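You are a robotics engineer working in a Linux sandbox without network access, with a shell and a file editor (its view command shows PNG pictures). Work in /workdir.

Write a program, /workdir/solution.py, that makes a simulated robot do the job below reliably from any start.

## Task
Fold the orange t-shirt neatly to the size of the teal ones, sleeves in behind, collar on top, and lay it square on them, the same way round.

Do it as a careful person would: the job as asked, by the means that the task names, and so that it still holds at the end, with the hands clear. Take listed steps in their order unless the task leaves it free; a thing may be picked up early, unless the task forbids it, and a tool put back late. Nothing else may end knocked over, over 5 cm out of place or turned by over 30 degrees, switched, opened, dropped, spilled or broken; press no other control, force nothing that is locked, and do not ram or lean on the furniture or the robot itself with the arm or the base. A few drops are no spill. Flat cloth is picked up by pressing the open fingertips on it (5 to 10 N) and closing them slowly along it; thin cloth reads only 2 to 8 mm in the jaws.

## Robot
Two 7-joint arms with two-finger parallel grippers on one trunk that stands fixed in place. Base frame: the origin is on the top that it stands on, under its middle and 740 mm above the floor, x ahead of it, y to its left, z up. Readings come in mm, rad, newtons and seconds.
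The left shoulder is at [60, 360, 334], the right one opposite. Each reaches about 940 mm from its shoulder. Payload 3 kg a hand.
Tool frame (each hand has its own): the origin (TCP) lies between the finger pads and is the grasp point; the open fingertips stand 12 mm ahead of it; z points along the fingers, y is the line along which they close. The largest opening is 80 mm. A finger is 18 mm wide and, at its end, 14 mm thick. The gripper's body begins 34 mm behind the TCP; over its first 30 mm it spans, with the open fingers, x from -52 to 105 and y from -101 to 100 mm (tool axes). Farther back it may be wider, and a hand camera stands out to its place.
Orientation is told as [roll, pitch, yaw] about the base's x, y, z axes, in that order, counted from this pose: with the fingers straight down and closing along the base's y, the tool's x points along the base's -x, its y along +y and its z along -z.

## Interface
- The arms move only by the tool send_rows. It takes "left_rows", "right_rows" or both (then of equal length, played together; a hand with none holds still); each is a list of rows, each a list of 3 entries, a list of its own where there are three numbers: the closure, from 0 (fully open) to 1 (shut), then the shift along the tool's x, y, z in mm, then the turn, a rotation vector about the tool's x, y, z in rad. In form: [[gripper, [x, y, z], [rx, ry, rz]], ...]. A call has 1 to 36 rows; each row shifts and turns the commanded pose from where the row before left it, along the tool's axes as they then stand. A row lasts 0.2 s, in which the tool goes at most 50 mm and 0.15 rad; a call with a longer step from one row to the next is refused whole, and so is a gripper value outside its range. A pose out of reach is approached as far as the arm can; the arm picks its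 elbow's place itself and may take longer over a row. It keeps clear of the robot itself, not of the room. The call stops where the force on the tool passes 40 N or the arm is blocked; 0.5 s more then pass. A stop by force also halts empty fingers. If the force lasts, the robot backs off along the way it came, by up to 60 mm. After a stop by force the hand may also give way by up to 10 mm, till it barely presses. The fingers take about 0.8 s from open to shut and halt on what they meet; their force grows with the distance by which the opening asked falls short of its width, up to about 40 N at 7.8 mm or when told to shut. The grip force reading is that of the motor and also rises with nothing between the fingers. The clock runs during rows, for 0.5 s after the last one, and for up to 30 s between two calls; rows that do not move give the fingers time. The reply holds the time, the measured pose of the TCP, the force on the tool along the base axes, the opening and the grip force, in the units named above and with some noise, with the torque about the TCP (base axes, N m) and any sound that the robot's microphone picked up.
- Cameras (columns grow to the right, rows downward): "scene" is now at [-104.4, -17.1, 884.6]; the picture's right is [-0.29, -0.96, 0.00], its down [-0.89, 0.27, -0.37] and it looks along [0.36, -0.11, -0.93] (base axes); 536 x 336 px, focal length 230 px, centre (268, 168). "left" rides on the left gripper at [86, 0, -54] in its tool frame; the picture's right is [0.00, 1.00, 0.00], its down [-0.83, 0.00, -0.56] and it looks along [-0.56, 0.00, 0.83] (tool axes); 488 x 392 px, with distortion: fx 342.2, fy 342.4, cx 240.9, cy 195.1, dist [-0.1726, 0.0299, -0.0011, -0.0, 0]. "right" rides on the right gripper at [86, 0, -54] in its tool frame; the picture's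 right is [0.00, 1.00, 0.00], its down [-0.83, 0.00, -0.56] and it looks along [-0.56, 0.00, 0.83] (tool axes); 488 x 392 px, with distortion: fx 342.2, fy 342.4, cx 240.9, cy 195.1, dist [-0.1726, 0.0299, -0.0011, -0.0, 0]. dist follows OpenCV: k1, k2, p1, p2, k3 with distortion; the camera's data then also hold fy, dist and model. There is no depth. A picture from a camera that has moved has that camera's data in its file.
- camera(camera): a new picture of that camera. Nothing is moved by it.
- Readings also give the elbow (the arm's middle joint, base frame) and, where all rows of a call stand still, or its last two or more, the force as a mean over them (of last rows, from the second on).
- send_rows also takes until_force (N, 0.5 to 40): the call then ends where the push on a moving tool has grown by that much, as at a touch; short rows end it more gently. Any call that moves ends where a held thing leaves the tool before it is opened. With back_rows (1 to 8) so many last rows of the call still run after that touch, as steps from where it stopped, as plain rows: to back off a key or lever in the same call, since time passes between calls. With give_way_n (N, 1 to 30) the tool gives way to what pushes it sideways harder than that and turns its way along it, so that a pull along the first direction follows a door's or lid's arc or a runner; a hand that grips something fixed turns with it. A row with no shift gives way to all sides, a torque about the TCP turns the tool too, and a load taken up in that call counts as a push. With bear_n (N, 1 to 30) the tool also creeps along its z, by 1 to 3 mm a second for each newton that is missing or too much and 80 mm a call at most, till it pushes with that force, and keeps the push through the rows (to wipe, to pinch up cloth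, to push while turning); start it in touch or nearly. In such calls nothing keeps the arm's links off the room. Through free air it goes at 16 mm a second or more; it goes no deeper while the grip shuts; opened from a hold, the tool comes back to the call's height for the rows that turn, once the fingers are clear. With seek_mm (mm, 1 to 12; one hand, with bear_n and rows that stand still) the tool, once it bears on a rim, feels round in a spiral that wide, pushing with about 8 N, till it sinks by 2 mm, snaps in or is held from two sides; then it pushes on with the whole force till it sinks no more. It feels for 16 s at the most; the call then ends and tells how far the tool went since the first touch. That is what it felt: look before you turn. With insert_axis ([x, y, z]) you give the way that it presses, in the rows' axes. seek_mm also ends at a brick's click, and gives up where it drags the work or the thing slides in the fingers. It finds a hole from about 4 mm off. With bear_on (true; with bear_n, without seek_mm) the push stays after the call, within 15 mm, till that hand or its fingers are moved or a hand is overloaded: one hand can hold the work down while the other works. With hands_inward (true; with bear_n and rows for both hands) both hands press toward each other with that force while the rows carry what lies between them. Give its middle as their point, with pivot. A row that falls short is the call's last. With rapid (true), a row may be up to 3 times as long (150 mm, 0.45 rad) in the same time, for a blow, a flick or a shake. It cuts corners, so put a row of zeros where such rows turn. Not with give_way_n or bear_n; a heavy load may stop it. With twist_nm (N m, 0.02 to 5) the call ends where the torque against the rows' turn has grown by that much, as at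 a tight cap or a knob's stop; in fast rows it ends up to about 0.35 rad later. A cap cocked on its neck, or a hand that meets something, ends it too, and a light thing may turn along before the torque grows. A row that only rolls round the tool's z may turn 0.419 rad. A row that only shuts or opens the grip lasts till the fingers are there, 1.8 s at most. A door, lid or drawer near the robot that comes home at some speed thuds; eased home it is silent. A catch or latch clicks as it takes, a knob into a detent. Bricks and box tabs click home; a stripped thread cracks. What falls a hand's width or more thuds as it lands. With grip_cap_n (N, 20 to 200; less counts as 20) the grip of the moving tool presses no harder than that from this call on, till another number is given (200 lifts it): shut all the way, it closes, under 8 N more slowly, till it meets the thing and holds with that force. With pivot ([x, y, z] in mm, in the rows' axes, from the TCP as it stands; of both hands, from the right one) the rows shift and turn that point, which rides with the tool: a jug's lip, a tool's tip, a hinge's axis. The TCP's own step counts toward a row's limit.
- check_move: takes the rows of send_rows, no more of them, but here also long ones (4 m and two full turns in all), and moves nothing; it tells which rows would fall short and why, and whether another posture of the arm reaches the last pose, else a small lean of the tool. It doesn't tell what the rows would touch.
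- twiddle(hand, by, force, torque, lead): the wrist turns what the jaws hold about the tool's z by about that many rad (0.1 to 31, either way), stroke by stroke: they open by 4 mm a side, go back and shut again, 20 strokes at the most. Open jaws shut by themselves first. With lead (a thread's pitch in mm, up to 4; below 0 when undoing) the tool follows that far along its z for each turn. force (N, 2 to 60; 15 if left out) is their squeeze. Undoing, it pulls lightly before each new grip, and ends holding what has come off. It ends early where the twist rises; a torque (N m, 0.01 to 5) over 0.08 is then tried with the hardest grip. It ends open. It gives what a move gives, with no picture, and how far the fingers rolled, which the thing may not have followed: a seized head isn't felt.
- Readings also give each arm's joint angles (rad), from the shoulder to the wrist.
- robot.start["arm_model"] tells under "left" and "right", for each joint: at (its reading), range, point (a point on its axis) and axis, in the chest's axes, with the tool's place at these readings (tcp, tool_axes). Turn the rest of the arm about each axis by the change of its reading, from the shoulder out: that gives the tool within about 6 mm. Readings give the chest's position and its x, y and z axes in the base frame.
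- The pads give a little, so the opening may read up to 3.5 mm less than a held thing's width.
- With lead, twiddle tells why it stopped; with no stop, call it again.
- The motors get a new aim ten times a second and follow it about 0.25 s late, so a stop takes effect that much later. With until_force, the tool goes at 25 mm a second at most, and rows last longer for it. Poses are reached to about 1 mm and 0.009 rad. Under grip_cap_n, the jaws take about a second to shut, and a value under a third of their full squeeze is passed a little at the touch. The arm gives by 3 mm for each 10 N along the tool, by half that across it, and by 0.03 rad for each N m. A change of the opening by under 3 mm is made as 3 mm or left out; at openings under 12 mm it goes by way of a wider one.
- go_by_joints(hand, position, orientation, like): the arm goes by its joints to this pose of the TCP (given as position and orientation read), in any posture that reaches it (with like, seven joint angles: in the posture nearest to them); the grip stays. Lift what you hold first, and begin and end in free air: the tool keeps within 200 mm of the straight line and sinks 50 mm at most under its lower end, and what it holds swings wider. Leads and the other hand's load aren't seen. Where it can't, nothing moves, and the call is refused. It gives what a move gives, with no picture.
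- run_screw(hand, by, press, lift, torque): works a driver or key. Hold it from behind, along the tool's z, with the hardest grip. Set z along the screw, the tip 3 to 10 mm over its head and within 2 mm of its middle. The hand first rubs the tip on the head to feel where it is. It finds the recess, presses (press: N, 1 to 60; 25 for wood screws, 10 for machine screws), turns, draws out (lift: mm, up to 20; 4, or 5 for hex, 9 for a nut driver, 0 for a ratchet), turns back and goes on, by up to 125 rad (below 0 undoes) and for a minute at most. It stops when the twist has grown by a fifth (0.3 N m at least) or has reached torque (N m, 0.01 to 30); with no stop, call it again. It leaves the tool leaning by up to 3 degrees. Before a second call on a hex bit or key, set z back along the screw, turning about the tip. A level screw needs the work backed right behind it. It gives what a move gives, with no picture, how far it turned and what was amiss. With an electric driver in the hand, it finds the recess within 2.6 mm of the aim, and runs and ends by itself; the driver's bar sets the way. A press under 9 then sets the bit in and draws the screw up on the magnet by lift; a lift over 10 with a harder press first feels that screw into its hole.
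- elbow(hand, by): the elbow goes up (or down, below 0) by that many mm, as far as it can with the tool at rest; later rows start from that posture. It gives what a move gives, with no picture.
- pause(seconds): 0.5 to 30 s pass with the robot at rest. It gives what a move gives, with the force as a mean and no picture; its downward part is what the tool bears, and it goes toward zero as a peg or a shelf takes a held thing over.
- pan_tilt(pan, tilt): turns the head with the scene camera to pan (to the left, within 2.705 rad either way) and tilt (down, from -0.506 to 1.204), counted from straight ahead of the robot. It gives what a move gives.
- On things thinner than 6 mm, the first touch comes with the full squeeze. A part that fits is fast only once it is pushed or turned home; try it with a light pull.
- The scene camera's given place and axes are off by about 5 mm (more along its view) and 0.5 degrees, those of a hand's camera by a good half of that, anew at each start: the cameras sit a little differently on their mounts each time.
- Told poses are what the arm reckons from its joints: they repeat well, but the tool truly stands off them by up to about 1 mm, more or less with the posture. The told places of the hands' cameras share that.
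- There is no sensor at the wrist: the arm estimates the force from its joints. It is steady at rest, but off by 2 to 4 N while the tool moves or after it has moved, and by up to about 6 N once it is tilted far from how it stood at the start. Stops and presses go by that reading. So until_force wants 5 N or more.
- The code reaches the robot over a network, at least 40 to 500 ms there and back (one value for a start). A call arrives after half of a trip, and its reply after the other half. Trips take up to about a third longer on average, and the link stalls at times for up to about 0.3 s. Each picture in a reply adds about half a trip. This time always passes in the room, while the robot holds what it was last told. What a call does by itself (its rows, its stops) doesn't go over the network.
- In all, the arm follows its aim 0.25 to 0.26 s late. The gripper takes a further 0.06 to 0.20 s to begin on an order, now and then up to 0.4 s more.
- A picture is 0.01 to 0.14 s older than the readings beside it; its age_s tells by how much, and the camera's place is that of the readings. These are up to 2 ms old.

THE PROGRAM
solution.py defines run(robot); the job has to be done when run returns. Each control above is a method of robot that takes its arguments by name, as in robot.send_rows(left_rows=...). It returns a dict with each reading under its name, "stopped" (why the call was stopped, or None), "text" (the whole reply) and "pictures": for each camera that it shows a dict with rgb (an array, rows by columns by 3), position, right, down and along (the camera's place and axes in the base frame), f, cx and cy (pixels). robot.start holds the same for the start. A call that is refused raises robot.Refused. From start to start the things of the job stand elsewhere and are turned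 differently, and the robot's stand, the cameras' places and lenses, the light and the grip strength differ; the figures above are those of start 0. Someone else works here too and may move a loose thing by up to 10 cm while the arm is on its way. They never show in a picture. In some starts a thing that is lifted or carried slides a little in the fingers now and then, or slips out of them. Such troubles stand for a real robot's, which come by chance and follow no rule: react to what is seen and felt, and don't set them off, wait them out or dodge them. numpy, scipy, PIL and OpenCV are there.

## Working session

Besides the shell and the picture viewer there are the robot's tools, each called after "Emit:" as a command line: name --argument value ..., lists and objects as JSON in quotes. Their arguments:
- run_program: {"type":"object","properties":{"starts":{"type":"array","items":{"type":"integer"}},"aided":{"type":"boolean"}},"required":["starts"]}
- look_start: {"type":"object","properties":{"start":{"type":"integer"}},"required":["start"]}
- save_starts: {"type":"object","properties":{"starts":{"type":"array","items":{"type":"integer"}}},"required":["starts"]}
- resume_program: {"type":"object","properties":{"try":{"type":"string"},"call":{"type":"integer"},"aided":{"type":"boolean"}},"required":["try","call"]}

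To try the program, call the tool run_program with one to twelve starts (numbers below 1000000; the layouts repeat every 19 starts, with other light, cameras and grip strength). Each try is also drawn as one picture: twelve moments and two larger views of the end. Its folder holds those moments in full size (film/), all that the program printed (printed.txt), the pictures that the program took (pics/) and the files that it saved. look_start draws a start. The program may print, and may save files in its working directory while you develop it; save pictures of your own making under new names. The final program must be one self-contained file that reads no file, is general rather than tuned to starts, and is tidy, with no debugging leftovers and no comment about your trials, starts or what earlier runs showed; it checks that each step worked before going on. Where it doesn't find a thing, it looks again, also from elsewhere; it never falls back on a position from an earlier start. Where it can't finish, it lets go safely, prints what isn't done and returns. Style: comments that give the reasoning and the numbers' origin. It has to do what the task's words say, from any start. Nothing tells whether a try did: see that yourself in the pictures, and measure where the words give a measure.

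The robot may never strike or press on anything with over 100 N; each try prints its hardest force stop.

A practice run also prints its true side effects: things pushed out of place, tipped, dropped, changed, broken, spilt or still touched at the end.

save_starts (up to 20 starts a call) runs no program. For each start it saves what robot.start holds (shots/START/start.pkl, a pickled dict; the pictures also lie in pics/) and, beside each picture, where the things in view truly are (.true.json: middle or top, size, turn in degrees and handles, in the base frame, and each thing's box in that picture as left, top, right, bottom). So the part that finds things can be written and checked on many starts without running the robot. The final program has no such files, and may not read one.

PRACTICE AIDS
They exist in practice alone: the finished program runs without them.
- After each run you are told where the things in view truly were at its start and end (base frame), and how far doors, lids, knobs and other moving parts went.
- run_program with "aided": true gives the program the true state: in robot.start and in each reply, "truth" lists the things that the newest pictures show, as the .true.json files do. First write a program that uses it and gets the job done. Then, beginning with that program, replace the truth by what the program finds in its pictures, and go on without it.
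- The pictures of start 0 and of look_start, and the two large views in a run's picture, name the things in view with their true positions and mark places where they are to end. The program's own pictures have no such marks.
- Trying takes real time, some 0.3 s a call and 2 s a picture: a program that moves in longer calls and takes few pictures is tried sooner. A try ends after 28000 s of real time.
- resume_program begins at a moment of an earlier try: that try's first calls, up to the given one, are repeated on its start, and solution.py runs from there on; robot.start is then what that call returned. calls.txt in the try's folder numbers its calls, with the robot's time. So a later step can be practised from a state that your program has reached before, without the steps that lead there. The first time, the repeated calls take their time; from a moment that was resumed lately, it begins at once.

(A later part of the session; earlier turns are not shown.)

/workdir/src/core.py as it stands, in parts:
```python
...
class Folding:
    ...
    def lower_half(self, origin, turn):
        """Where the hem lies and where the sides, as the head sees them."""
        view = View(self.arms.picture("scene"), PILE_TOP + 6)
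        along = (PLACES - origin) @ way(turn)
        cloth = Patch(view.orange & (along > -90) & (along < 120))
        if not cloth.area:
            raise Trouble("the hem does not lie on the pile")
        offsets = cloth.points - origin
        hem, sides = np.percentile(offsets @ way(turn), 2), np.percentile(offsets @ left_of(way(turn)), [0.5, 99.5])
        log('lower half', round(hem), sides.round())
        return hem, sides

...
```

View /tmp/m0.png

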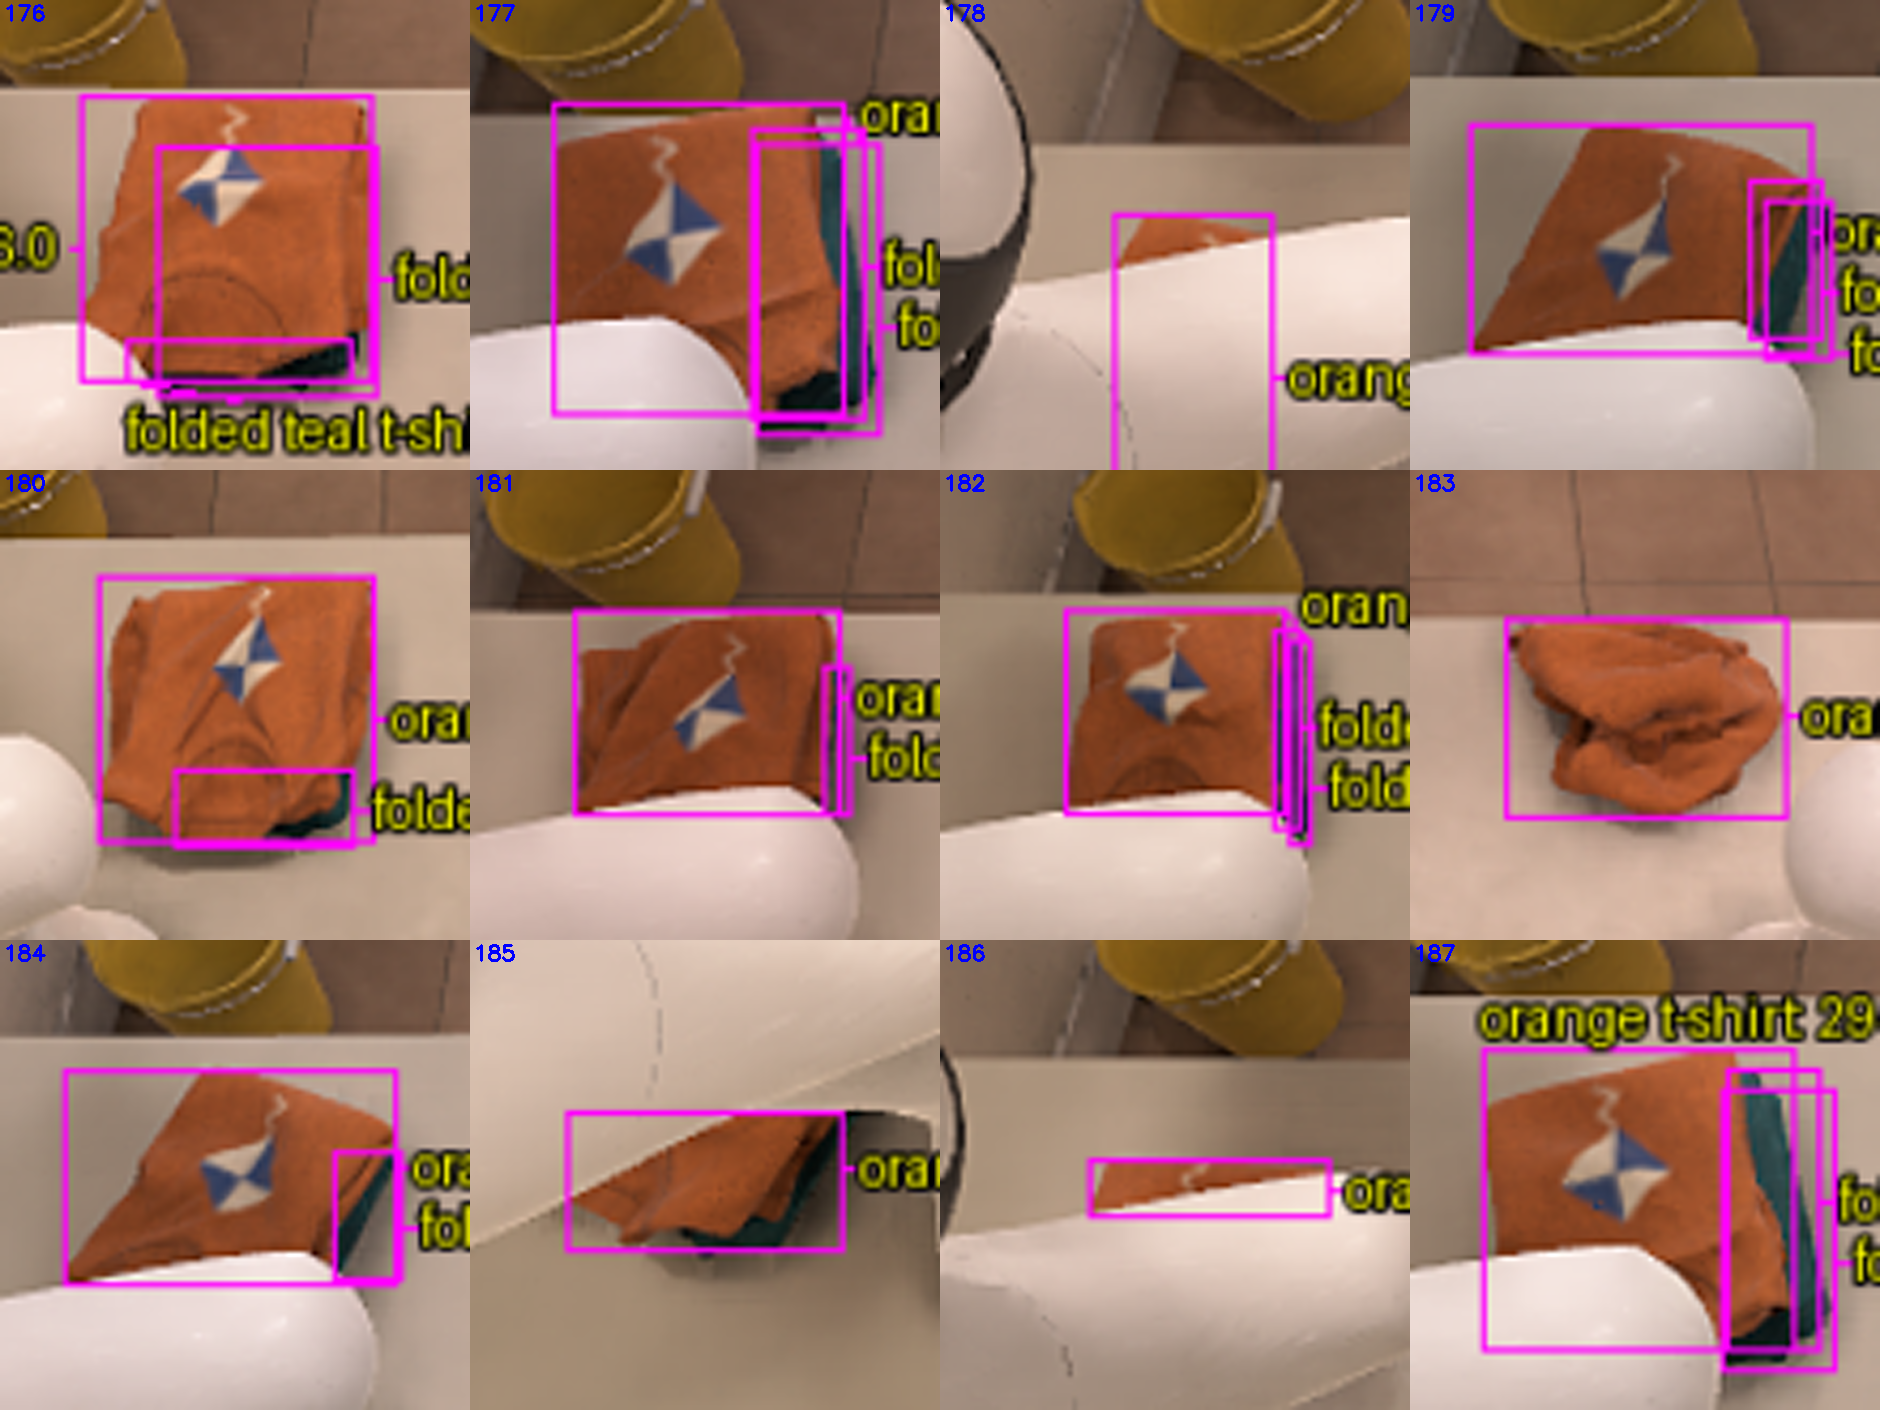

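```bash
cd /workdir; sed -n '1,/^hang/p' runs/071_start145/log.txt | cut -c1-190 | tail -32; for s in 176 177 178 179 180 181 182 184 185 186 187; do echo -n "$s: "; awk '{printf "%s ", substr($4,1,1)=="s"?"s":substr($4,1,2)=="ca"?"C":substr($4,1,1)=="g"?"j":substr($4,1,1)=="e"?"E("$2")":"k"}' runs/073_start$s/calls.txt | tr -d ' ' ; echo; done; grep -l "^edge 39[0-9]" runs/06[0-9]*/log.txt | head -20
```

```text
route 315.0 [('r', 1, 0.45, 0, 92, [301.36, 424.08, -0.05])]
jump t=54.9 r=68 l [440 480 320] F-1 g80.0 u-142 q[-0.3 -0.5 -0.   2.5 -0.   1.1 -0.8] 
jump t=58.6 r=73 r [253 202 125] F1 g80.0 u18 q[ 1.3  0.4 -0.1  2.4 -0.1 -0.   0.1] 
send t=60.9 r=75 r [252 202   6] F-1 g80.0 u43 q[ 1.3  0.7 -0.1  2.3 -0.  -0.3  0.1] 
send t=63.8 r=80 r [318 321   5] F1 g80.0 u148 q[ 0.9  0.9  0.3  1.7 -0.3  0.1 -0.2] 
send t=65.7 r=82 r [317 296 124] F0 g80.0 u125 q[ 0.8  0.6  0.4  1.9 -0.2  0.2 -0.2] 
jump t=68.5 r=85 r [ 440 -480  320] F-0 g80.0 u-143 q[-0.3 -0.5 -0.   2.5  0.   1.1 -0.8] 
jump t=70.7 r=88 l [403 451 400] F-1 g80.0 u-76 q[-0.3 -0.2  0.   2.1 -0.   1.9  0. ] 
pile [299.56, 421.88, -0.04] goal [304.0, 423.5, -0.05] 213.0 175.0
== out
jump t=73.5 r=92 l [440 480 320] F-2 g80.0 u-143 q[-0.3 -0.5 -0.   2.5 -0.   1.1 -0.8] 
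jump t=76.6 r=96 r [375   0 440] F-0 g80.0 u3 q[0.3 0.  0.4 1.7 0.4 1.8 0.7] 
jump t=79.2 r=99 r [ 327 -149  381] F-0 g80.0 u-91 q[ 0.7 -0.3 -0.2  2.2  0.2  1.7  0.5] 
jump t=82.1 r=103 r [ 261 -260  130] F-1 g80.0 u-88 q[ 0.5 -0.3 -0.3  2.9  0.4  1.   0.4] 
send t=84.6 r=109 r [ 260 -259   20] F-0 g36.4 u50 q[ 0.5  0.2 -0.2  2.8  0.8  0.7  0. ] 
send t=86.3 r=121 r [ 261 -259    8] F6 g36.4 u65 q[ 0.5  0.3 -0.2  2.8  0.8  0.7 -0. ] 
SHUT 1.5 right joints allow a turn about the tool's z of: [2.094, -4.887]
send t=87.8 r=134 r [ 261 -259    8] F6 g2.4 u65 q[ 0.5  0.3 -0.2  2.8  0.8  0.7 -0. ] 
send t=96.0 r=219 r [ 311 -254  143] F-1 g2.4 u-106 q[ 0.7 -0.4 -0.4  3.  -0.2  0.8 -0.8] 
send t=97.6 r=234 r [ 325 -332   61] F-1 g2.4 u-10 q[ 0.7  0.  -0.6  2.9 -0.   0.6 -1.2] 
jump t=100.7 r=260 l [325   8 440] F-2 g80.0 u-28 q[ 1.  -0.1 -0.2  1.9  0.4  1.8  0.7] 
wedge None None
send t=103.8 r=286 r [ 324 -532   71] F-0 g2.4 u9 q[ 0.4  0.1 -0.9  2.8 -0.2  0.6 -1.6] 
jump t=105.9 r=302 l [ 325 -132  440] F0 g80.0 u51 q[0.6 0.2 0.3 1.5 0.4 1.8 1. ] 
jump t=109.5 r=331 l [262 -49 130] F-1 g80.0 u4 q[ 1.   0.1  0.1  2.6 -0.   0.5 -0.4] 
send t=111.9 r=352 l [262 -48  15] F-1 g36.0 u51 q[ 1.1  0.4  0.   2.5 -0.   0.2 -0.4] 
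send t=113.6 r=367 l [263 -50   3] F3 g35.6 u55 q[ 1.1  0.5  0.   2.5 -0.1  0.2 -0.4] 
SHUT 1.5 left joints allow a turn about the tool's z of: [4.014, -3.316]
send t=115.1 r=379 l [263 -50   3] F4 g2.4 u55 q[ 1.1  0.5  0.   2.5 -0.1  0.2 -0.4] 
send t=118.5 r=408 l [400 179 330] F-2 g2.4 u-130 q[ 0.7 -0.5 -0.2  2.6 -0.1  1.1 -1. ] r [ 399 -241  330] F-1 g2.4 u-156 q[ 0.7 -0.6 -0.3  2.6 -0.2  1.1 -1.1] 
send t=121.2 r=431 l [430 204 520] F-1 g2.4 u-125 q[ 0.7 -0.5 -0.2  2.  -0.1  1.6 -1.1] r [ 429 -267  520] F-0 g2.4 u-141 q[ 0.7 -0.6 -0.3  2.1 -0.2  1.6 -1.1] 
hang 235 44 0 [200.  89.] 86928.0 0
176: kssjjCjjCCCjCjCCjjCjksssjCjjCjCjkCsssssjCjkCsssssCssssjjCjkjkCsssssssjjCjjkCssssjCsCssjjCjkCssssjCsCssjjCjjksssjCjCjCjjCsssssssssssssCssssjjssjjCjCjjsssjjCjCjksssjCj
177: kssjjCjjCCCjCjCCjkCsssssjCjkCsssssCssssjjCjkjkCsssssssjjCjjkCssssjCsCssjjCjkCssssjCsCssjjCjjCjksssjCjksssjCjCjCjjCssssssssssssssCE(241.6)E(242.4)ssssjjssjjCjCjCjksssjCj
178: ksjjCjCjjCCCjCjCCjkCsssssjCjkCsssssCssssjjCjkjkCssssssssjjCjjkCssssjCsCssjjCjkCssssjCsCssjjCjjCjksssjCjksssjCjksssjCjksssjCjksssjCjksssjCjksssjCjksssjCjksssjCjksssjCjCjCjjCsssssssssssssCsssCsssCsssssjjsssjjCjCjjsssjsssjjCjjsssjsssjjCjCjjsssjjCjCjjsssjsssjjCjjsssjsssjjCjCjksssjCjksssjCjksssjCjksssjCjksssjCjksssjCjksssjCjksssjCj
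179: kssjjCjjCCCjCjCCjkCsssssjCjkCsssssCssssjjCjkjkCssssssssjjCjjkCssssjCsCssjjCjkCssssjCsCssjjCjjCjksssjCjksssjCjjksssjjCjCjCjjCsssssssssssssCsssCE(284.4)ssssjjssjjCjCjCjksssjCjksssjCjksssjCj
180: kssjjCjCjjCCCjCjCCjjCjksssjCjjCjCjkCsssssjCjkCsssssCssssjjCjkjkCsssssssjjCjjkCssssjCsCssjjCjkCssssjCsCssjjCjjksssjCjjksssjjCjCjCjjCsssssssssssssCsssCsssCsssCsssCE(311.4)ssssjjssjjCjsssjCjsssjCjCjjsssjjCjjsssjjCjCjjssjjCjCjCjksssjCjksssjCj
181: ksjjCjjCCCjCjCCjkCssssjCjkCsssssCssssjjCjkjkCsssssssjjCjjkCssssjCsCssjjCjkCsssssjCsCssjjCjjCjksssjCjksssjCjCjCjjCsssssssssssssCsssCsssCE(255.0)E(255.8)ssssjjssjjCjsssjsssjCjsssjCjCjjsssjjCjjsssjjCjCjjssjjCjsssjCjCjjsssjjCjjsssjjCjCjjksssjjCjjksssjjCjksssjCj
182: ksjjCjjCCCjCjCCjkCsssssjCjkCsssssCssssjjCjkjkCssssssssjjCjjkCssssjCsCssjjCjkCssssjCsCssjjCjjCjksssjCjksssjCjCjCjjCsssssssssssssCssssjjssjjCjCjCjksssjCjksssjCj
184: kssjjCjjCCCjCjCCjkCsssssjCjkCsssssCssssjjCjkjkCsssssssjjCjjkCssssjCsCssjjCjkCssssjCsCssjjCjjCjksssjCjksssjCjksssjCjCjCjjCsssssssssssssCssssjjssjjCjCjjsssjjCjCjksssjCjksssjCjksssjCj
185: ksjjCjCjjCCCjCjCCjkCssssssjCsjCjkCsssssCsssssjCssjjCjkjkCssssssssjjCjjkCssssjCsCssjjCjkCssssjCsCssjjCjjCjksssjCjksssjCjksssjCjksssjCjksssjCjCjCjjCsssssssssssssCsssCsssCssssjjssjjCjCjjsssjjCjCjksssjCjksssjCjksssjCjksssjCjksssjCjksssjCjksssjCjksssjCjksssjCjksssjCjksssjCjksssjCjkssjCjksssjCjksssjCj
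186: ksjjCjCjjCCCjCjCCjkCsssssjCjkCsssssCssssjjCjkjkCssssssssjjCjjkCssssjCsCssjjCjkCssssjCsCssjjCjjCjksssjCjksssjCjksssjCjksssjCjksssjCjCjCjjCsssssssssssssCE(328.6)ssssjjssjjCjCjCjksssjCjksssjCjksssjCj
187: kssjjCjjCCCjCjCCjkCssssjCjkCsssssCssssjjCjkjkCsssssssjjCjjkCssssjCsCssjjCjkCssssjCsCssjjCjjCjksssjCjksssjCjCjCjjCsssssssssssssCssssjjssjjCjCjCjksssjCjksssjCj
runs/062_start50/log.txt
runs/062_start52/log.txt
runs/062_start53/log.txt
runs/063_start72/log.txt
runs/065_start88/log.txt
runs/065_start90/log.txt
runs/065_start91/log.txt
runs/066_start90/log.txt
runs/068_start107/log.txt
runs/068_start110/log.txt
runs/069_start128/log.txt
runs/069_start129/log.txt
```

View /workdir/runs/073_start183/film.png

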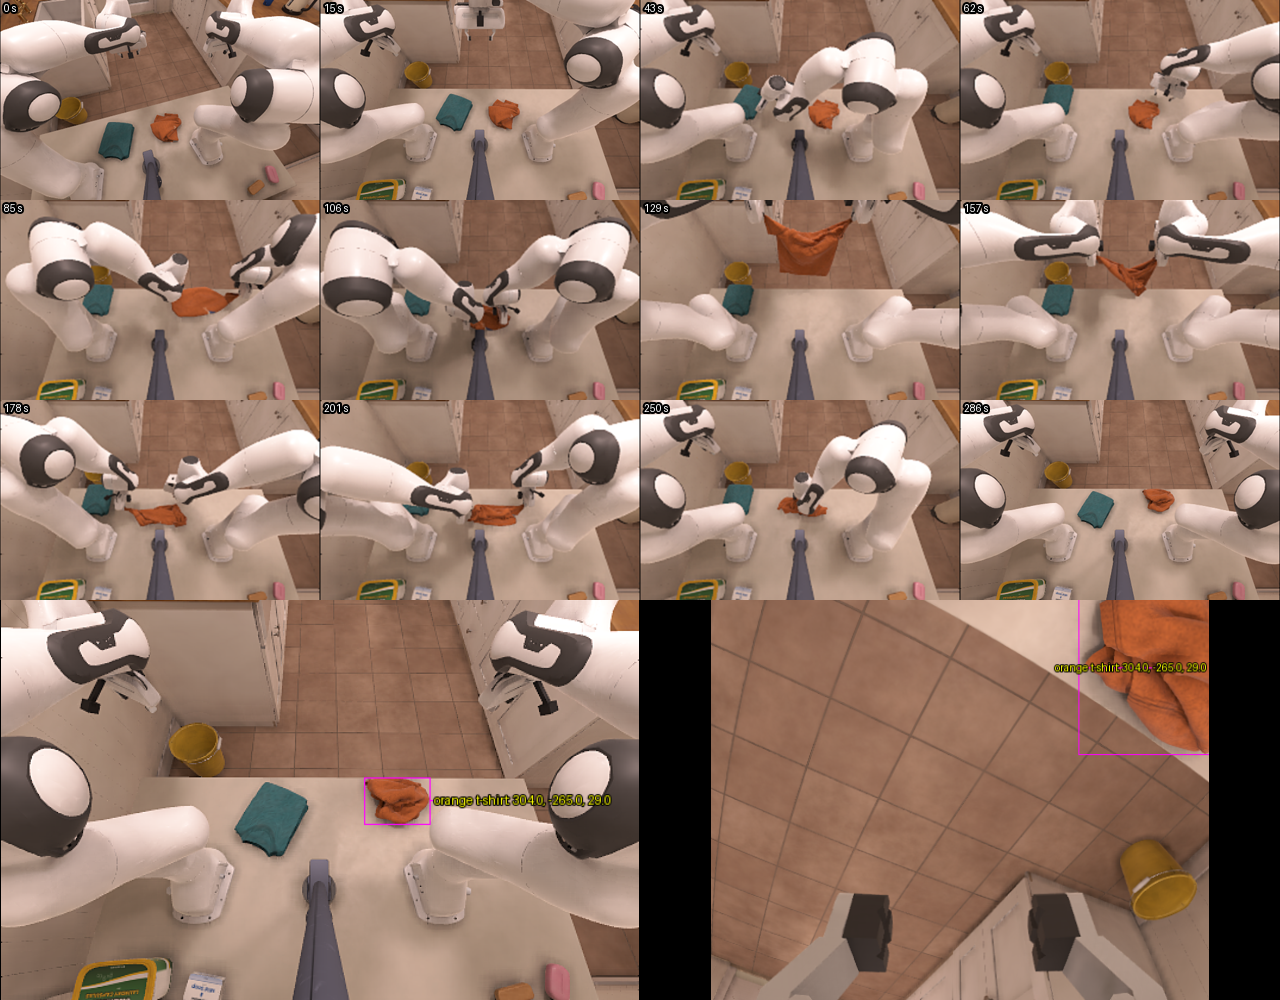

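```bash
cd /workdir; for d in runs/068_start107 runs/065_start88 runs/071_start148 runs/071_start150 runs/071_start133 runs/071_start140 runs/071_start145; do echo "--- $d"; grep -B7 -m1 "^wedge" $d/log.txt | grep -v SHUT | cut -c1-130; grep -E "^(hang|hem|ATTEMPT|TROUBLE|edges)" $d/log.txt | head -4 | cut -c1-100; done; grep -n -A22 "def take_corner" src_old9/d_spread.py;  grep -n -A12 "def draw_out" src_old9/d_spread.py; grep -n -A30 "def take_loose" src_old9/d_spread.py; for d in runs/068* runs/069* runs/066* runs/065*; do echo $d $(grep -m1 "^wedge" $d/log.txt); done
```

```text
--- runs/068_start107
send t=77.0 r=105 r [ 262 -259   21] F1 g35.9 u50 q[ 0.5  0.2 -0.2  2.8  0.8  0.7  0. ] 
send t=78.4 r=121 r [ 262 -259    7] F4 g35.9 u66 q[ 0.5  0.3 -0.2  2.8  0.8  0.7 -0. ] 
send t=79.6 r=138 r [ 262 -259    7] F2 g2.2 u67 q[ 0.5  0.3 -0.2  2.8  0.8  0.7 -0. ] 
send t=87.4 r=236 r [ 323 -253  142] F1 g1.9 u-105 q[ 0.7 -0.4 -0.4  3.  -0.2  0.7 -0.8] 
send t=88.7 r=249 r [ 339 -332   60] F-0 g1.9 u-10 q[ 0.7 -0.  -0.6  2.9  0.   0.5 -1.2] 
jump t=91.6 r=276 l [325   8 439] F1 g80.0 u-29 q[ 1.  -0.1 -0.2  1.9  0.4  1.8  0.7] 
wedge None None False -0.25
edges [-14.  -2.] [-0. -3.] collar 1 0.06 3.3 kite -3 teal 0
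ATTEMPT 0 314.4 []
--- runs/065_start88
TROUBLE there is no way to slide the pile
TROUBLE there is no way to slide the pile
--- runs/071_start148
send t=29.3 r=54 r [221  42   3] F7 g35.9 u41 q[ 1.2  0.4  0.   2.6 -0.   0.2 -0.3] 
send t=30.6 r=67 r [221  42   3] F7 g3.1 u41 q[ 1.2  0.4  0.   2.6 -0.   0.1 -0.3] 
send t=38.5 r=161 r [ 317 -304   87] F0 g3.1 u-48 q[ 0.8 -0.2 -0.6  2.9 -0.1  0.6 -1. ] 
send t=39.6 r=172 r [ 321 -330   59] F2 g3.1 u-10 q[ 0.8  0.  -0.7  2.9 -0.   0.6 -1.2] 
jump t=42.7 r=201 l [322  11 440] F-0 g80.1 u-30 q[ 1.  -0.1 -0.3  1.9  0.4  1.8  0.8] 
wedge [ 272.85294118 -101.30392157] [0.91587854 0.40145548]
hang 215 60 0 [ 178. -144.] 93316.0 0
hem [-15. 306.] 3 0.099
edges [ 3. -5.] [11. -2.] collar 1 0.1 4.1 kite -2 teal 60
ATTEMPT 0 346.4 []
--- runs/071_start150
send t=27.5 r=52 r [310  78   3] F6 g36.0 u69 q[ 1.   0.5  0.   2.3 -0.   0.3 -0.7] 
send t=29.3 r=70 r [311  78   3] F3 g3.2 u69 q[ 1.   0.5  0.   2.3 -0.   0.3 -0.7] 
send t=37.3 r=156 r [ 338 -330   87] F-2 g3.2 u-47 q[ 0.6 -0.1 -0.6  2.9 -0.1  0.6 -1.1] 
send t=38.3 r=170 r [ 340 -356   60] F-3 g3.2 u-7 q[ 0.7  0.  -0.6  2.9  0.   0.5 -1.3] 
jump t=41.2 r=208 l [371 -16 440] F-2 g80.0 u10 q[0.3 0.1 0.4 1.7 0.4 1.8 0.7] 
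wedge [ 324.17877095 -124.29050279] [0.99953137 0.03061121]
hang 215 64 0 [ 157. -174.] 100248.0 0
hem [-13. 306.] 3 0.098
edges [-11.   3.] [-0. -3.] collar 7 -0.06 3.4 kite -5 teal 236
ATTEMPT 0 277.7 []
--- runs/071_start133
send t=47.0 r=80 r [ 296 -173    5] F5 g36.0 u68 q[ 0.5  0.3  0.2  2.8 -1.1  0.4 -0.2] 
send t=52.6 r=132 r [ 297 -173    5] F3 g4.1 u68 q[ 0.5  0.3  0.2  2.8 -1.1  0.4 -0.2] 
send t=60.5 r=223 r [ 339 -344   87] F-1 g3.8 u-48 q[ 0.3 -0.1 -0.3  2.9 -0.   0.6 -1.3] 
send t=61.3 r=232 r [ 340 -370   60] F-0 g3.8 u-7 q[ 0.3  0.  -0.3  2.9  0.   0.5 -1.4] 
jump t=64.9 r=263 l [432 -30 440] F0 g80.0 u62 q[0.4 0.3 0.2 1.4 0.3 1.9 0.7] 
wedge [ 337.93636364 -133.26363636] [0.96269047 0.27060498]
hang 215 58 0 [ 156. -203.] 97140.0 12
hem [-12. 310.] 2 0.101
TROUBLE stopped in row 4 (left hand): the arm was blocked (forearm on something outside); the comman
ATTEMPT 0 273.6 ['stopped in row 4 (left hand): the arm was blocked (forearm on something outside); 
--- runs/071_start140
send t=24.0 r=36 r [166 -29  15] F1 g36.3 u19 q[ 1.2  0.3  0.   2.8 -0.1  0.  -0.4] 
send t=25.4 r=46 r [166 -29   2] F6 g36.3 u23 q[ 1.2  0.3  0.   2.8 -0.1 -0.  -0.4] 
send t=27.0 r=59 r [166 -28   2] F7 g3.0 u24 q[ 1.2  0.3  0.   2.8 -0.1 -0.  -0.4] 
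send t=35.0 r=143 r [ 264 -248  115] F0 g3.0 u-74 q[ 0.9 -0.3 -0.5  3.  -0.1  0.8 -0.8] 
send t=36.1 r=157 r [ 273 -301   60] F1 g3.0 u-9 q[ 0.9  0.  -0.6  2.9  0.   0.7 -1.1] 
jump t=38.9 r=187 l [320  40 440] F0 g80.0 u-49 q[ 0.8 -0.2 -0.1  2.   0.4  1.8  0.7] 
wedge [233.74358974 -64.68376068] None
hang 221 -4 0 [ 173. -105.] 109668.0 0
hem [-15. 348.] 9 0.05
TROUBLE the hem does not lie open 
ATTEMPT 0 91.1 ['the hem does not lie open']
--- runs/071_start145
send t=84.6 r=109 r [ 260 -259   20] F-0 g36.4 u50 q[ 0.5  0.2 -0.2  2.8  0.8  0.7  0. ] 
send t=86.3 r=121 r [ 261 -259    8] F6 g36.4 u65 q[ 0.5  0.3 -0.2  2.8  0.8  0.7 -0. ] 
send t=87.8 r=134 r [ 261 -259    8] F6 g2.4 u65 q[ 0.5  0.3 -0.2  2.8  0.8  0.7 -0. ] 
send t=96.0 r=219 r [ 311 -254  143] F-1 g2.4 u-106 q[ 0.7 -0.4 -0.4  3.  -0.2  0.8 -0.8] 
send t=97.6 r=234 r [ 325 -332   61] F-1 g2.4 u-10 q[ 0.7  0.  -0.6  2.9 -0.   0.6 -1.2] 
jump t=100.7 r=260 l [325   8 440] F-2 g80.0 u-28 q[ 1.  -0.1 -0.2  1.9  0.4  1.8  0.7] 
wedge None None
hang 235 44 0 [200.  89.] 86928.0 0
hang 188 74 0 [ 118. -150.] 111140.0 0
hang 186 82 0 [148. -98.] 56200.0 0
hang 142 20 0 [57. 43.] 91872.0 0
186:    def take_corner(self, cloth, corner):
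187-        """Pinch across the last 16 mm of a corner (more after a miss), so that no other layer comes along.
188-
189-        A fingertip that stands on a thick fold would pass over the thin corner,
190-        so the hand is turned till both stand as far from the cloth as they can.
191-        """
192-        inward = cloth.inward(corner, 30)
193-        place, room = corner + (7 + 5 * self.misses) * inward, ndimage.distance_transform_edt(~cloth.mask)
194-        room -= ndimage.distance_transform_edt(cloth.mask)
195-
196-        def clearance(across):
197-            return min(at(room, place + u * across + v * left_of(across)) for u in (-32, -20, 20, 32) for v in (-9, 9))
198-
199-        ways = [way(heading(inward) + np.pi / 2 + turn) for turn in (0, 0.1, -0.1, 0.2, -0.2, 0.3, -0.3, 0.4, -0.4)]
200-        self.misses = min(self.misses + 1, 3)
201-        self.take("right", cloth, place, max(ways, key=clearance), 36)
202-        self.misses = 0
203-
204-    def take_loose_corner(self):
205-        """The corner of a heap that is most likely a cuff's or the hem's: far out and stitched."""
206-        view, cloth = self.table.find_shirt()
207-        corners = cloth.corners()
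208-        if not len(corners):
214:    def draw_out(self, twist):
215-        """Hang the shirt from the right hand and drag it out along the table into a wedge."""
216-        arms, table = self.arms, self.table
217-        x, lane = min(table.edge - 140, 330), max(table.lane, -70)
218-        start, end = vec(x, lane + 120, 500), vec(340, lane - 300, 60)
219-        top = vec(max(x, 300), lane + 70, 570)  # from a cuff to the far hem corner is 535 mm
220-        points = [(tip, eased("right", tip, tool_axes(yaw=np.pi / 2 + twist)))
221-                  for tip in (top, start, (start + end) / 2, end)]
222-        arms.carry({"right": [(arms.aim["right"][0] + [0, 0, 110],), points[0], (None, None, None, 3)] + points[1:]}, 42)
223-        return end[:2]
224-
225-    def stretch(self):
226-        """Drag the wedge on till all of it slides: its farthest corner then trails alone."""
204:    def take_loose_corner(self):
205-        """The corner of a heap that is most likely a cuff's or the hem's: far out and stitched."""
206-        view, cloth = self.table.find_shirt()
207-        corners = cloth.corners()
208-        if not len(corners):
209-            corners = np.arange(len(cloth.outline))
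210-        stitched = ndimage.maximum_filter1d(stitching(view, cloth), 29, mode="wrap")[corners]
211-        score = np.linalg.norm(cloth.outline[corners] - cloth.middle, axis=1) + 250 * np.minimum(stitched, 0.05)
212-        self.take_corner(cloth, cloth.outline[corners[np.argmax(score)]])
213-
214-    def draw_out(self, twist):
215-        """Hang the shirt from the right hand and drag it out along the table into a wedge."""
216-        arms, table = self.arms, self.table
217-        x, lane = min(table.edge - 140, 330), max(table.lane, -70)
218-        start, end = vec(x, lane + 120, 500), vec(340, lane - 300, 60)
219-        top = vec(max(x, 300), lane + 70, 570)  # from a cuff to the far hem corner is 535 mm
220-        points = [(tip, eased("right", tip, tool_axes(yaw=np.pi / 2 + twist)))
221-                  for tip in (top, start, (start + end) / 2, end)]
222-        arms.carry({"right": [(arms.aim["right"][0] + [0, 0, 110],), points[0], (None, None, None, 3)] + points[1:]}, 42)
223-        return end[:2]
224-
225-    def stretch(self):
226-        """Drag the wedge on till all of it slides: its farthest corner then trails alone."""
227-        arms = self.arms
228-        tip, axes = arms.aim["right"]
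229-        arms.carry({"right": [(tip + [0, -100, 50], axes), (tip + [0, -200, 10], axes)]})
230-        held = arms.aim["right"][0][:2]
231-        _, cloth = self.table.look("left", held[1] + 400)
232-        arms.park("left")
233-        return cloth, cloth.outline[np.argmax(np.linalg.norm(cloth.outline - held, axis=1))]
234-
runs/068_start100 wedge [ 323.97087379 -139.76699029] [0.95302697 0.30288545] [279.78181038 81.65419396] -0.25
runs/068_start101 wedge [ 314.42798354 -125.17695473] [0.94588562 0.32450023] [241.04079464 86.55288114] -0.25
runs/068_start102 wedge [269.30769231 -78.90769231] [-0.61905459 -0.78534796] False -0.25
runs/068_start104 wedge None None False -0.25
runs/068_start107 wedge None None False -0.25
runs/068_start108 wedge [ 308.71729958 -142.38818565] [0.92758629 0.37360898] [257.18681591 80.3581154 ] -0.25
runs/068_start109 wedge [295.7037037 -97.9382716] [0.91641829 0.40022185] [183.78724979 105.21175227] -0.25
runs/068_start110 wedge [ 284.32520325 -107.2195122 ] [0.86966294 0.493646 ] [188.20870124 105.29867877] -0.25
runs/068_start112 wedge [ 300.17431193 -133.2293578 ] [0.91355118 0.40672379] [235.30947509 78.45554948] -0.25
runs/068_start95 wedge [ 298.04395604 -154.26373626] [0.65109087 0.75899979] False -0.25
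runs/068_start96 wedge [ 313.63090129 -140.3776824 ] [0.95973732 0.28089906] [273.16885915 64.39187719] -0.25
runs/068_start98 wedge [ 346.46540881 -137.98742138] [0.96940134 0.24548123] [276.4205842 89.36472355] -0.25
runs/069_start114 wedge None None
runs/069_start115 wedge [ 292.55555556 -207.94444444] None
runs/069_start116 wedge None None
runs/069_start117 wedge [ 340.48309179 -174.08695652] [-0.98777385 0.15589362]
runs/069_start119 wedge None None
runs/069_start120 wedge None None
runs/069_start121 wedge [229.72566372 -78.9380531 ] [0.89912504 0.43769186]
runs/069_start123 wedge [ 343.87179487 -136.45299145] [0.9906744 0.1362506]
runs/069_start124 wedge None None
runs/069_start128 wedge [297.01621622 -98.68108108] [0.92863525 0.37099405]
runs/069_start129 wedge [ 272.71921182 -102.98522167] [0.87130879 0.49073516]
runs/069_start131 wedge None None
runs/066_start76 wedge [ 318.94642857 -145. ] [0.93943531 0.34272627] [260.55731775 62.19362732] -0.25
runs/066_start77 wedge [ 345.28037383 -135.40186916] [0.96190088 0.27339843] [286.80171507 88.37955007] -0.25
runs/066_start78 wedge [ 334.83615819 -133.61581921] [ 0.99862687 -0.0523867 ] [292.37025478 94.06048649] -0.25
runs/066_start79 wedge [ 327.65957447 -137.64893617] [0.95403256 0.29970297] [255.70132228 88.84724038] -0.25
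runs/066_start81 wedge [ 326.67248908 -141.97379913] [0.94951874 0.31371033] [280.47084208 78.1004381 ] -0.25
runs/066_start82 wedge [ 341.17241379 -132.20689655] None False -0.25
runs/066_start84 wedge [ 331.69642857 -144.26785714] [0.95935359 0.28220681] [277.06910413 84.22194578] -0.25
runs/066_start85 wedge [ 336.77178423 -140.19917012] [0.9677431 0.25193906] [259.49647517 80.69601712] -0.25
runs/066_start86 wedge [ 336.52631579 -142.06698565] [0.96180926 0.27372056] [248.74269191 71.74461317] -0.25
runs/066_start89 wedge [ 337.6373057 -140.61139896] [0.95346549 0.30150217] [267.84981569 82.99573379] -0.25
runs/066_start90 wedge [ 290.63551402 -113.46728972] [0.87406952 0.48580085] [224.04619002 103.19187118] -0.25
runs/066_start93 wedge [ 316.81105991 -144.69124424] [0.95094271 0.30936703] [253.19229117 76.66837992] -0.25
runs/065_start76 wedge [ 318.18803419 -149.08547009] [0.9164984 0.40003834] [225.09565272 70.24157082] -0.25
runs/065_start77 wedge [ 330.80751174 -138.53521127] [0.96354049 0.26756255] [282.49189092 81.60009095] -0.25
runs/065_start78 wedge [ 335.54404145 -137.87564767] [0.96555339 0.26020501] [292.63900638 83.68871867] -0.25
runs/065_start79 wedge [ 344.82291667 -135.96875 ] [0.9729396 0.23105961] [274.96414332 96.49593898] -0.25
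runs/065_start83 wedge [257.09345794 -82.38317757] [0.82230651 0.56904481] [150.5266579 123.43224491] -0.25
runs/065_start84 wedge [ 340.40358744 -140.40358744] [0.99951342 0.03119162] [294.46735351 92.20018188] -0.25
runs/065_start85 wedge [ 359.51485149 -139.54455446] [0.9861624 0.16578213] [296.54002108 84.18602816] -0.25
runs/065_start88
runs/065_start89 wedge [ 325.79512195 -139.89268293] [0.95550244 0.29498321] [277.43529222 90.83945318] -0.25
runs/065_start90 wedge [ 324.53846154 -104.21153846] [0.87355349 0.48672815] [219.65737327 108.80945028] -0.25
runs/065_start91 wedge [ 306.75912409 -107.22627737] [0.98965122 0.14349374] [203.40482451 100.8232451 ] -0.25
runs/065_start93 wedge [ 323.55 -140.97] [ 0.99381608 -0.1110387 ] [250.7503544 82.33698809] -0.25
```

```bash
cd /workdir; for d in runs/06[5-9]_* runs/071*; do a=$(grep -E "^(lower half|crease|strip|edges)" $d/log.txt 2>/dev/null | sed 's/lower half/LH/; s/crease/c/; s/collar.*//' | tr '\n' '|' | tr -s ' ' | sed -E 's/\.[0-9]+//g'); [ -n "$a" ] && echo "${d#runs/} $a" | cut -c1-420; done
```

```text
065_start76 c -1 [90 91]|c -1 [93 82]|c 1 [97 97]|c 1 [89 87]|strip -95 97|LH 26 [-87. 116.]|LH 21 [-94. 102.]|edges [-9. -2. 19. 3.] |edges [ 1. -2. 19. 3.] |edges [ 2. -4. 19. 3.] |
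065_start77 c -1 [101 98 ]|c -1 [94 86]|c 1 [ 98 103]|c 1 [92 87]|strip -106 98|LH 37 [-102. 104.]|LH 29 [-90. 87.]|edges [-22. -5. 4. 4.] |edges [ 0. -6. -2. 4.] |edges [ 2. -7. -2. 3.] |
065_start78 c -1 [86 86]|c 1 [93 93]|c 1 [92 86]|strip -93 95|LH 35 [-101. 56.]|edges [-25. -0. 3. 7.] |edges [-4. -1. 3. 6.] |edges [-2. -2. 5. 6.] |
065_start79 c -1 [91 89]|c 1 [98 98]|c 1 [92 86 ]|strip -99 95|LH 38 [-102. 102.]|LH 35 [-99. 97.]|edges [-20. 1. 4. 9.] |edges [-0. 0. 3. 9.] |edges [ 1. -0. 4. 9.] |
065_start83 c -1 [91 90]|c -1 [95 0. ]|c 1 [102 108]|c 1 [90 90]|c 1 [90 84]|strip -116 93|
065_start84 c -1 [99 98]|c -1 [94 86]|c 1 [91 91]|c 1 [90 86]|strip -97 98|LH 27 [-83. 69.]|edges [-29. -4. -7. -3.] |edges [-13. -4. -6. -4.] |edges [-11. -5. -7. -2.] |
065_start85 c -1 [ 0. 104]|c -1 [88 87]|c 1 [99 99]|c 1 [93 85]|strip -107 100|LH 30 [-90. 128.]|LH 25 [-90. 86.]|edges [-14. -7. 10. 5.] |edges [-12. -7. 8. 6.] |edges [ 30. -52. 9. 8.] |
065_start89 c -1 [ 0. 109]|c -1 [88 85]|c 1 [95 97]|c 1 [87 87]|strip -90 100|LH 34 [-97. 111.]|LH 33 [-100. 103.]|LH 30 [-98. 101.]|edges [-17. 6. 14. 5.] |edges [-2. 6. 14. 5.] |edges [-0. 5. 15. 5.] |
065_start90 c -1 [109 0. ]|c -1 [91 88]|c 1 [100 103]|c 1 [92 86]|strip -110 99|LH 22 [-129. 105.]|LH 20 [-115. 100.]|LH 21 [-103. 107.]|LH 22 [-117. 81.]|edges [-20. -5. 6. 26.] |edges [-6. -5. 6. 26.] |edges [-4. -5. 5. 26.] |
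065_start91 c -1 [111 0. ]|c -1 [91 88]|c 1 [92 87]|strip -103 104|LH 21 [-95. 86.]|edges [-32. 1. 9. -0.] |edges [-15. 0. 9. -0.] |edges [-10. -4. 9. 2.] |
065_start93 c -1 [93 90]|c -1 [92 86]|c 1 [88 89]|strip -93 99|LH 29 [-96. 78.]|
066_start76 c -1 [ 0. 104]|c -1 [86 85 ]|c 1 [88 89]|strip -103 100|LH 31 [-88. 82.]|LH 31 [-89. 80.]|LH 35 [-91. 85.]|LH 38 [-89. 68.]|LH 30 [-99. 83.]|LH 30 [-93. 84.]|LH 30 [-88. 97.]|LH 34 [-97. 81.]|LH 33 [-98. 80.]|LH 34 [-98. 80.]|
066_start77 c -1 [ 0. 101]|c -1 [90 86]|c 1 [101 104]|c 1 [91 82]|strip -94 103|LH 31 [-131. 69.]|LH 28 [-103. 67.]|LH 31 [-105. 68.]|LH 28 [-84. 73.]|LH 30 [-103. 85.]|LH 31 [-109. 103.]|LH 31 [-105. 88.]|LH 31 [-109. 89.]|LH 32 [-117. 89.]|LH 34 [-97. 89.]|
066_start78 c -1 [102 100]|c -1 [92 84]|c 1 [95 97]|c 1 [89 85]|strip -96 92|LH 55 [-89. 71.]|LH 40 [-88. 70.]|LH 43 [-88. 73.]|LH 40 [-89. 61.]|LH 40 [-90. 71.]|LH 41 [-88. 72.]|LH 38 [-88. 79.]|LH 40 [-88. 73.]|LH 42 [-89. 73.]|LH 44 [-91. 73.]|
066_start79 c -1 [96 95]|c -1 [93 85]|c 1 [95 95]|c 1 [85 85 ]|strip -103 100|LH 35 [-105. 83.]|LH 36 [-104. 83.]|LH 35 [-93. 88.]|LH 35 [-100. 74.]|LH 34 [-103. 82.]|LH 37 [-103. 85.]|LH 35 [-93. 92.]|LH 35 [-97. 78.]|LH 37 [-100. 77.]|LH 39 [-100. 78.]|
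066_start81 c -1 [ 0. 99]|c -1 [ 0. 85]|c 1 [98 95 ]|c 1 [92 89]|strip -109 96|LH 33 [-145. 79.]|LH 32 [-143. 78.]|LH 30 [-134. 85.]|LH 34 [-145. 70.]|LH 28 [-143. 84.]|LH 28 [-146. 84.]|LH 26 [-132. 94.]|LH 29 [-139. 88.]|LH 31 [-139. 89.]|LH 29 [-143. 94.]|
066_start84 c -1 [ 0. 104]|c -1 [86 87]|c 1 [89 93]|c 1 [89 85]|strip -101 102|LH 29 [-81. 83.]|LH 28 [-77. 83.]|LH 32 [-72. 87.]|LH 33 [-74. 67.]|LH 30 [-82. 81.]|LH 32 [-74. 83.]|LH 33 [-71. 87.]|LH 31 [-75. 84.]|LH 33 [-77. 83.]|LH 34 [-77. 84.]|
066_start85 c -1 [ 0. 102]|c -1 [90 87]|c 1 [103 100]|c 1 [91 84]|strip -94 97|LH 41 [-83. 90.]|LH 39 [-90. 77.]|LH 43 [-81. 80.]|LH 37 [-72. 71.]|LH 36 [-74. 82.]|LH 40 [-82. 81.]|LH 36 [-73. 83.]|LH 39 [-77. 73.]|LH 40 [-81. 68.]|LH 39 [-77. 71.]|
066_start86 c -1 [105 101]|c -1 [93 88]|c 1 [98 97]|c 1 [92 87]|strip -107 100|LH 25 [-114. 65.]|LH 26 [-108. 60.]|LH 23 [-93. 73.]|LH 22 [-99. 67.]|LH 24 [-108. 70.]|LH 25 [-110. 69.]|LH 26 [-95. 84.]|LH 24 [-107. 70.]|LH 25 [-108. 70.]|LH 26 [-114. 78.]|
066_start89 c -1 [ 0. 108]|c -1 [87 87]|c 1 [93 95]|c 1 [86 87 ]|strip -102 100|LH 32 [-95. 73.]|LH 33 [-93. 77.]|LH 34 [-87. 79.]|LH 31 [-89. 69.]|LH 32 [-91. 82.]|LH 33 [-92. 81.]|LH 32 [-85. 88.]|LH 32 [-93. 74.]|LH 32 [-93. 79.]|LH 37 [-106. 81.]|
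066_start90 c -1 [105 0. ]|c -1 [94 94]|c -1 [91 86]|c 1 [95 93]|c 1 [93 87]|strip -112 103|LH 33 [-76. 88.]|LH 34 [-74. 87.]|LH 35 [-63. 96.]|LH 33 [-71. 85.]|LH 31 [-76. 92.]|LH 32 [-71. 97.]|LH 34 [-65. 104.]|LH 34 [-70. 92.]|LH 36 [-71. 93.]|LH 35 [-70. 89.]|
066_start93 c -1 [105 103]|c -1 [94 88]|c 1 [94 95]|c 1 [88 87]|strip -95 97|LH 36 [-94. 70.]|LH 36 [-92. 69.]|LH 39 [-79. 81.]|LH 34 [-91. 67.]|LH 36 [-82. 81.]|LH 38 [-87. 82.]|LH 36 [-77. 82.]|LH 38 [-85. 72.]|LH 39 [-91. 70.]|LH 39 [-95. 72.]|
068_start100 c -1 [ 0. 101]|c -1 [83 83]|c 1 [92 91]|c 1 [88 85]|strip -95 96|LH 51 [-75. 97.]|LH 29 [-81. 72.]|edges [ 2. -3.] [-6. -1.] |
068_start101 c -1 [ 0. 96]|c -1 [ 0. 82]|c 1 [ 99 105]|c 1 [87 83]|strip -103 86|LH 29 [-108. 79.]|LH 28 [-90. 80.]|edges [-8. -3.] [-5. 5.] |
068_start102 c -1 [100 0. ]|c -1 [89 0. ]|c 1 [93 82]|c 1 [87 80]|strip -99 101|LH 26 [-74. 116.]|LH 25 [-93. 94.]|edges [-20. 4.] [17. 1.] |
068_start107 c -1 [ 0. 87]|c -1 [86 85]|c 1 [93 90]|c 1 [88 84]|strip -105 99|LH 30 [-71. 76.]|edges [-14. -2.] [-0. -3.] |
068_start108 c -1 [100 98]|c -1 [88 82]|c 1 [90 91]|c 1 [85 83 ]|strip -96 96|LH 43 [-73. 91.]|edges [-11. 2.] [ 3. -3.] |
068_start109 c -1 [ 0. 101]|c -1 [82 83 ]|c 1 [105 0. ]|c 1 [86 90 ]|c 1 [86 82 ]|strip -107 99|LH 29 [-96. 117.]|LH 32 [-89. 77.]|edges [-5. -5.] [ 4. 22.] |
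068_start110 c -1 [97 96]|c -1 [89 82]|c 1 [102 101]|c 1 [74 83]|strip -99 103|LH 19 [-76. 99.]|LH 18 [-90. 79.]|edges [ -6. -10.] [6. 4.] |
068_start112 c -1 [104 102]|c -1 [92 85]|c 1 [93 93]|c 1 [87 83 ]|strip -104 93|LH 38 [-94. 108.]|LH 34 [-91. 106.]|LH 31 [-92. 104.]|LH 29 [-100. 90.]|LH 28 [-90. 97.]|
068_start96 c -1 [ 0. 100]|c -1 [83 85]|c 1 [90 94]|c 1 [86 84]|strip -85 94|LH 37 [-81. 80.]|edges [11. -4.] [1. 2.] |
068_start98 c -1 [99 99]|c -1 [90 82]|c 1 [92 94 ]|c 1 [86 84]|strip -97 89|LH 39 [-83. 116.]|LH 26 [-103. 102.]|LH 23 [-105. 98.]|LH 24 [-97. 108.]|
069_start123 c -1 [101 99]|c -1 [86 80]|c 1 [90 90 ]|c 1 [89 82]|strip -102 98|LH 42 [-76. 82.]|edges [-3. 4.] [-3. -1.] |
069_start128 c -1 [ 0. 103]|c -1 [87 85]|c 1 [104 101]|c 1 [85 80]|strip -99 100|LH 36 [-66. 95.]|edges [-9. 4.] [ 7. -2.] |
069_start129 c -1 [95 95 ]|c -1 [91 85]|c 1 [95 97]|c 1 [82 81]|strip -111 98|
071_start133 c -1 [99 96]|c -1 [90 84]|c 1 [96 95]|c 1 [88 84]|strip -96 89|LH 52 [-92. 123.]|c -1 [99 95]|c -1 [89 83]|c 1 [102 103]|c 1 [82 81]|strip -97 88|LH 37 [-72. 79.]|edges [-7. -0.] [-8. -2.] |
071_start134 c -1 [ 0. 103]|c -1 [83 82]|c 1 [92 91]|c 1 [87 83]|strip -94 98|LH 33 [-93. 91.]|edges [0. 0.] [9. 6.] |
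071_start145 c -1 [114 0. ]|
071_start146 c -1 [ 0. 108]|c -1 [65 84]|c 1 [ 0. 85]|strip -103 100|LH 36 [-108. 83.]|LH 32 [-78. 100.]|LH 26 [-96. 83.]|edges [-10. -1.] [-2. 13.] |
071_start148 c -1 [89 89]|c -1 [87 84]|c 1 [105 104]|c 1 [84 82]|strip -89 92|LH 41 [-104. 132.]|LH 34 [-78. 104.]|LH 26 [-83. 86.]|edges [ 3. -5.] [11. -2.] |
071_start150 c -1 [100 100]|c -1 [92 84]|c 1 [86 88]|c 1 [83 84]|strip -95 95|LH 38 [-61. 90.]|edges [-11. 3.] [-0. -3.] |
```

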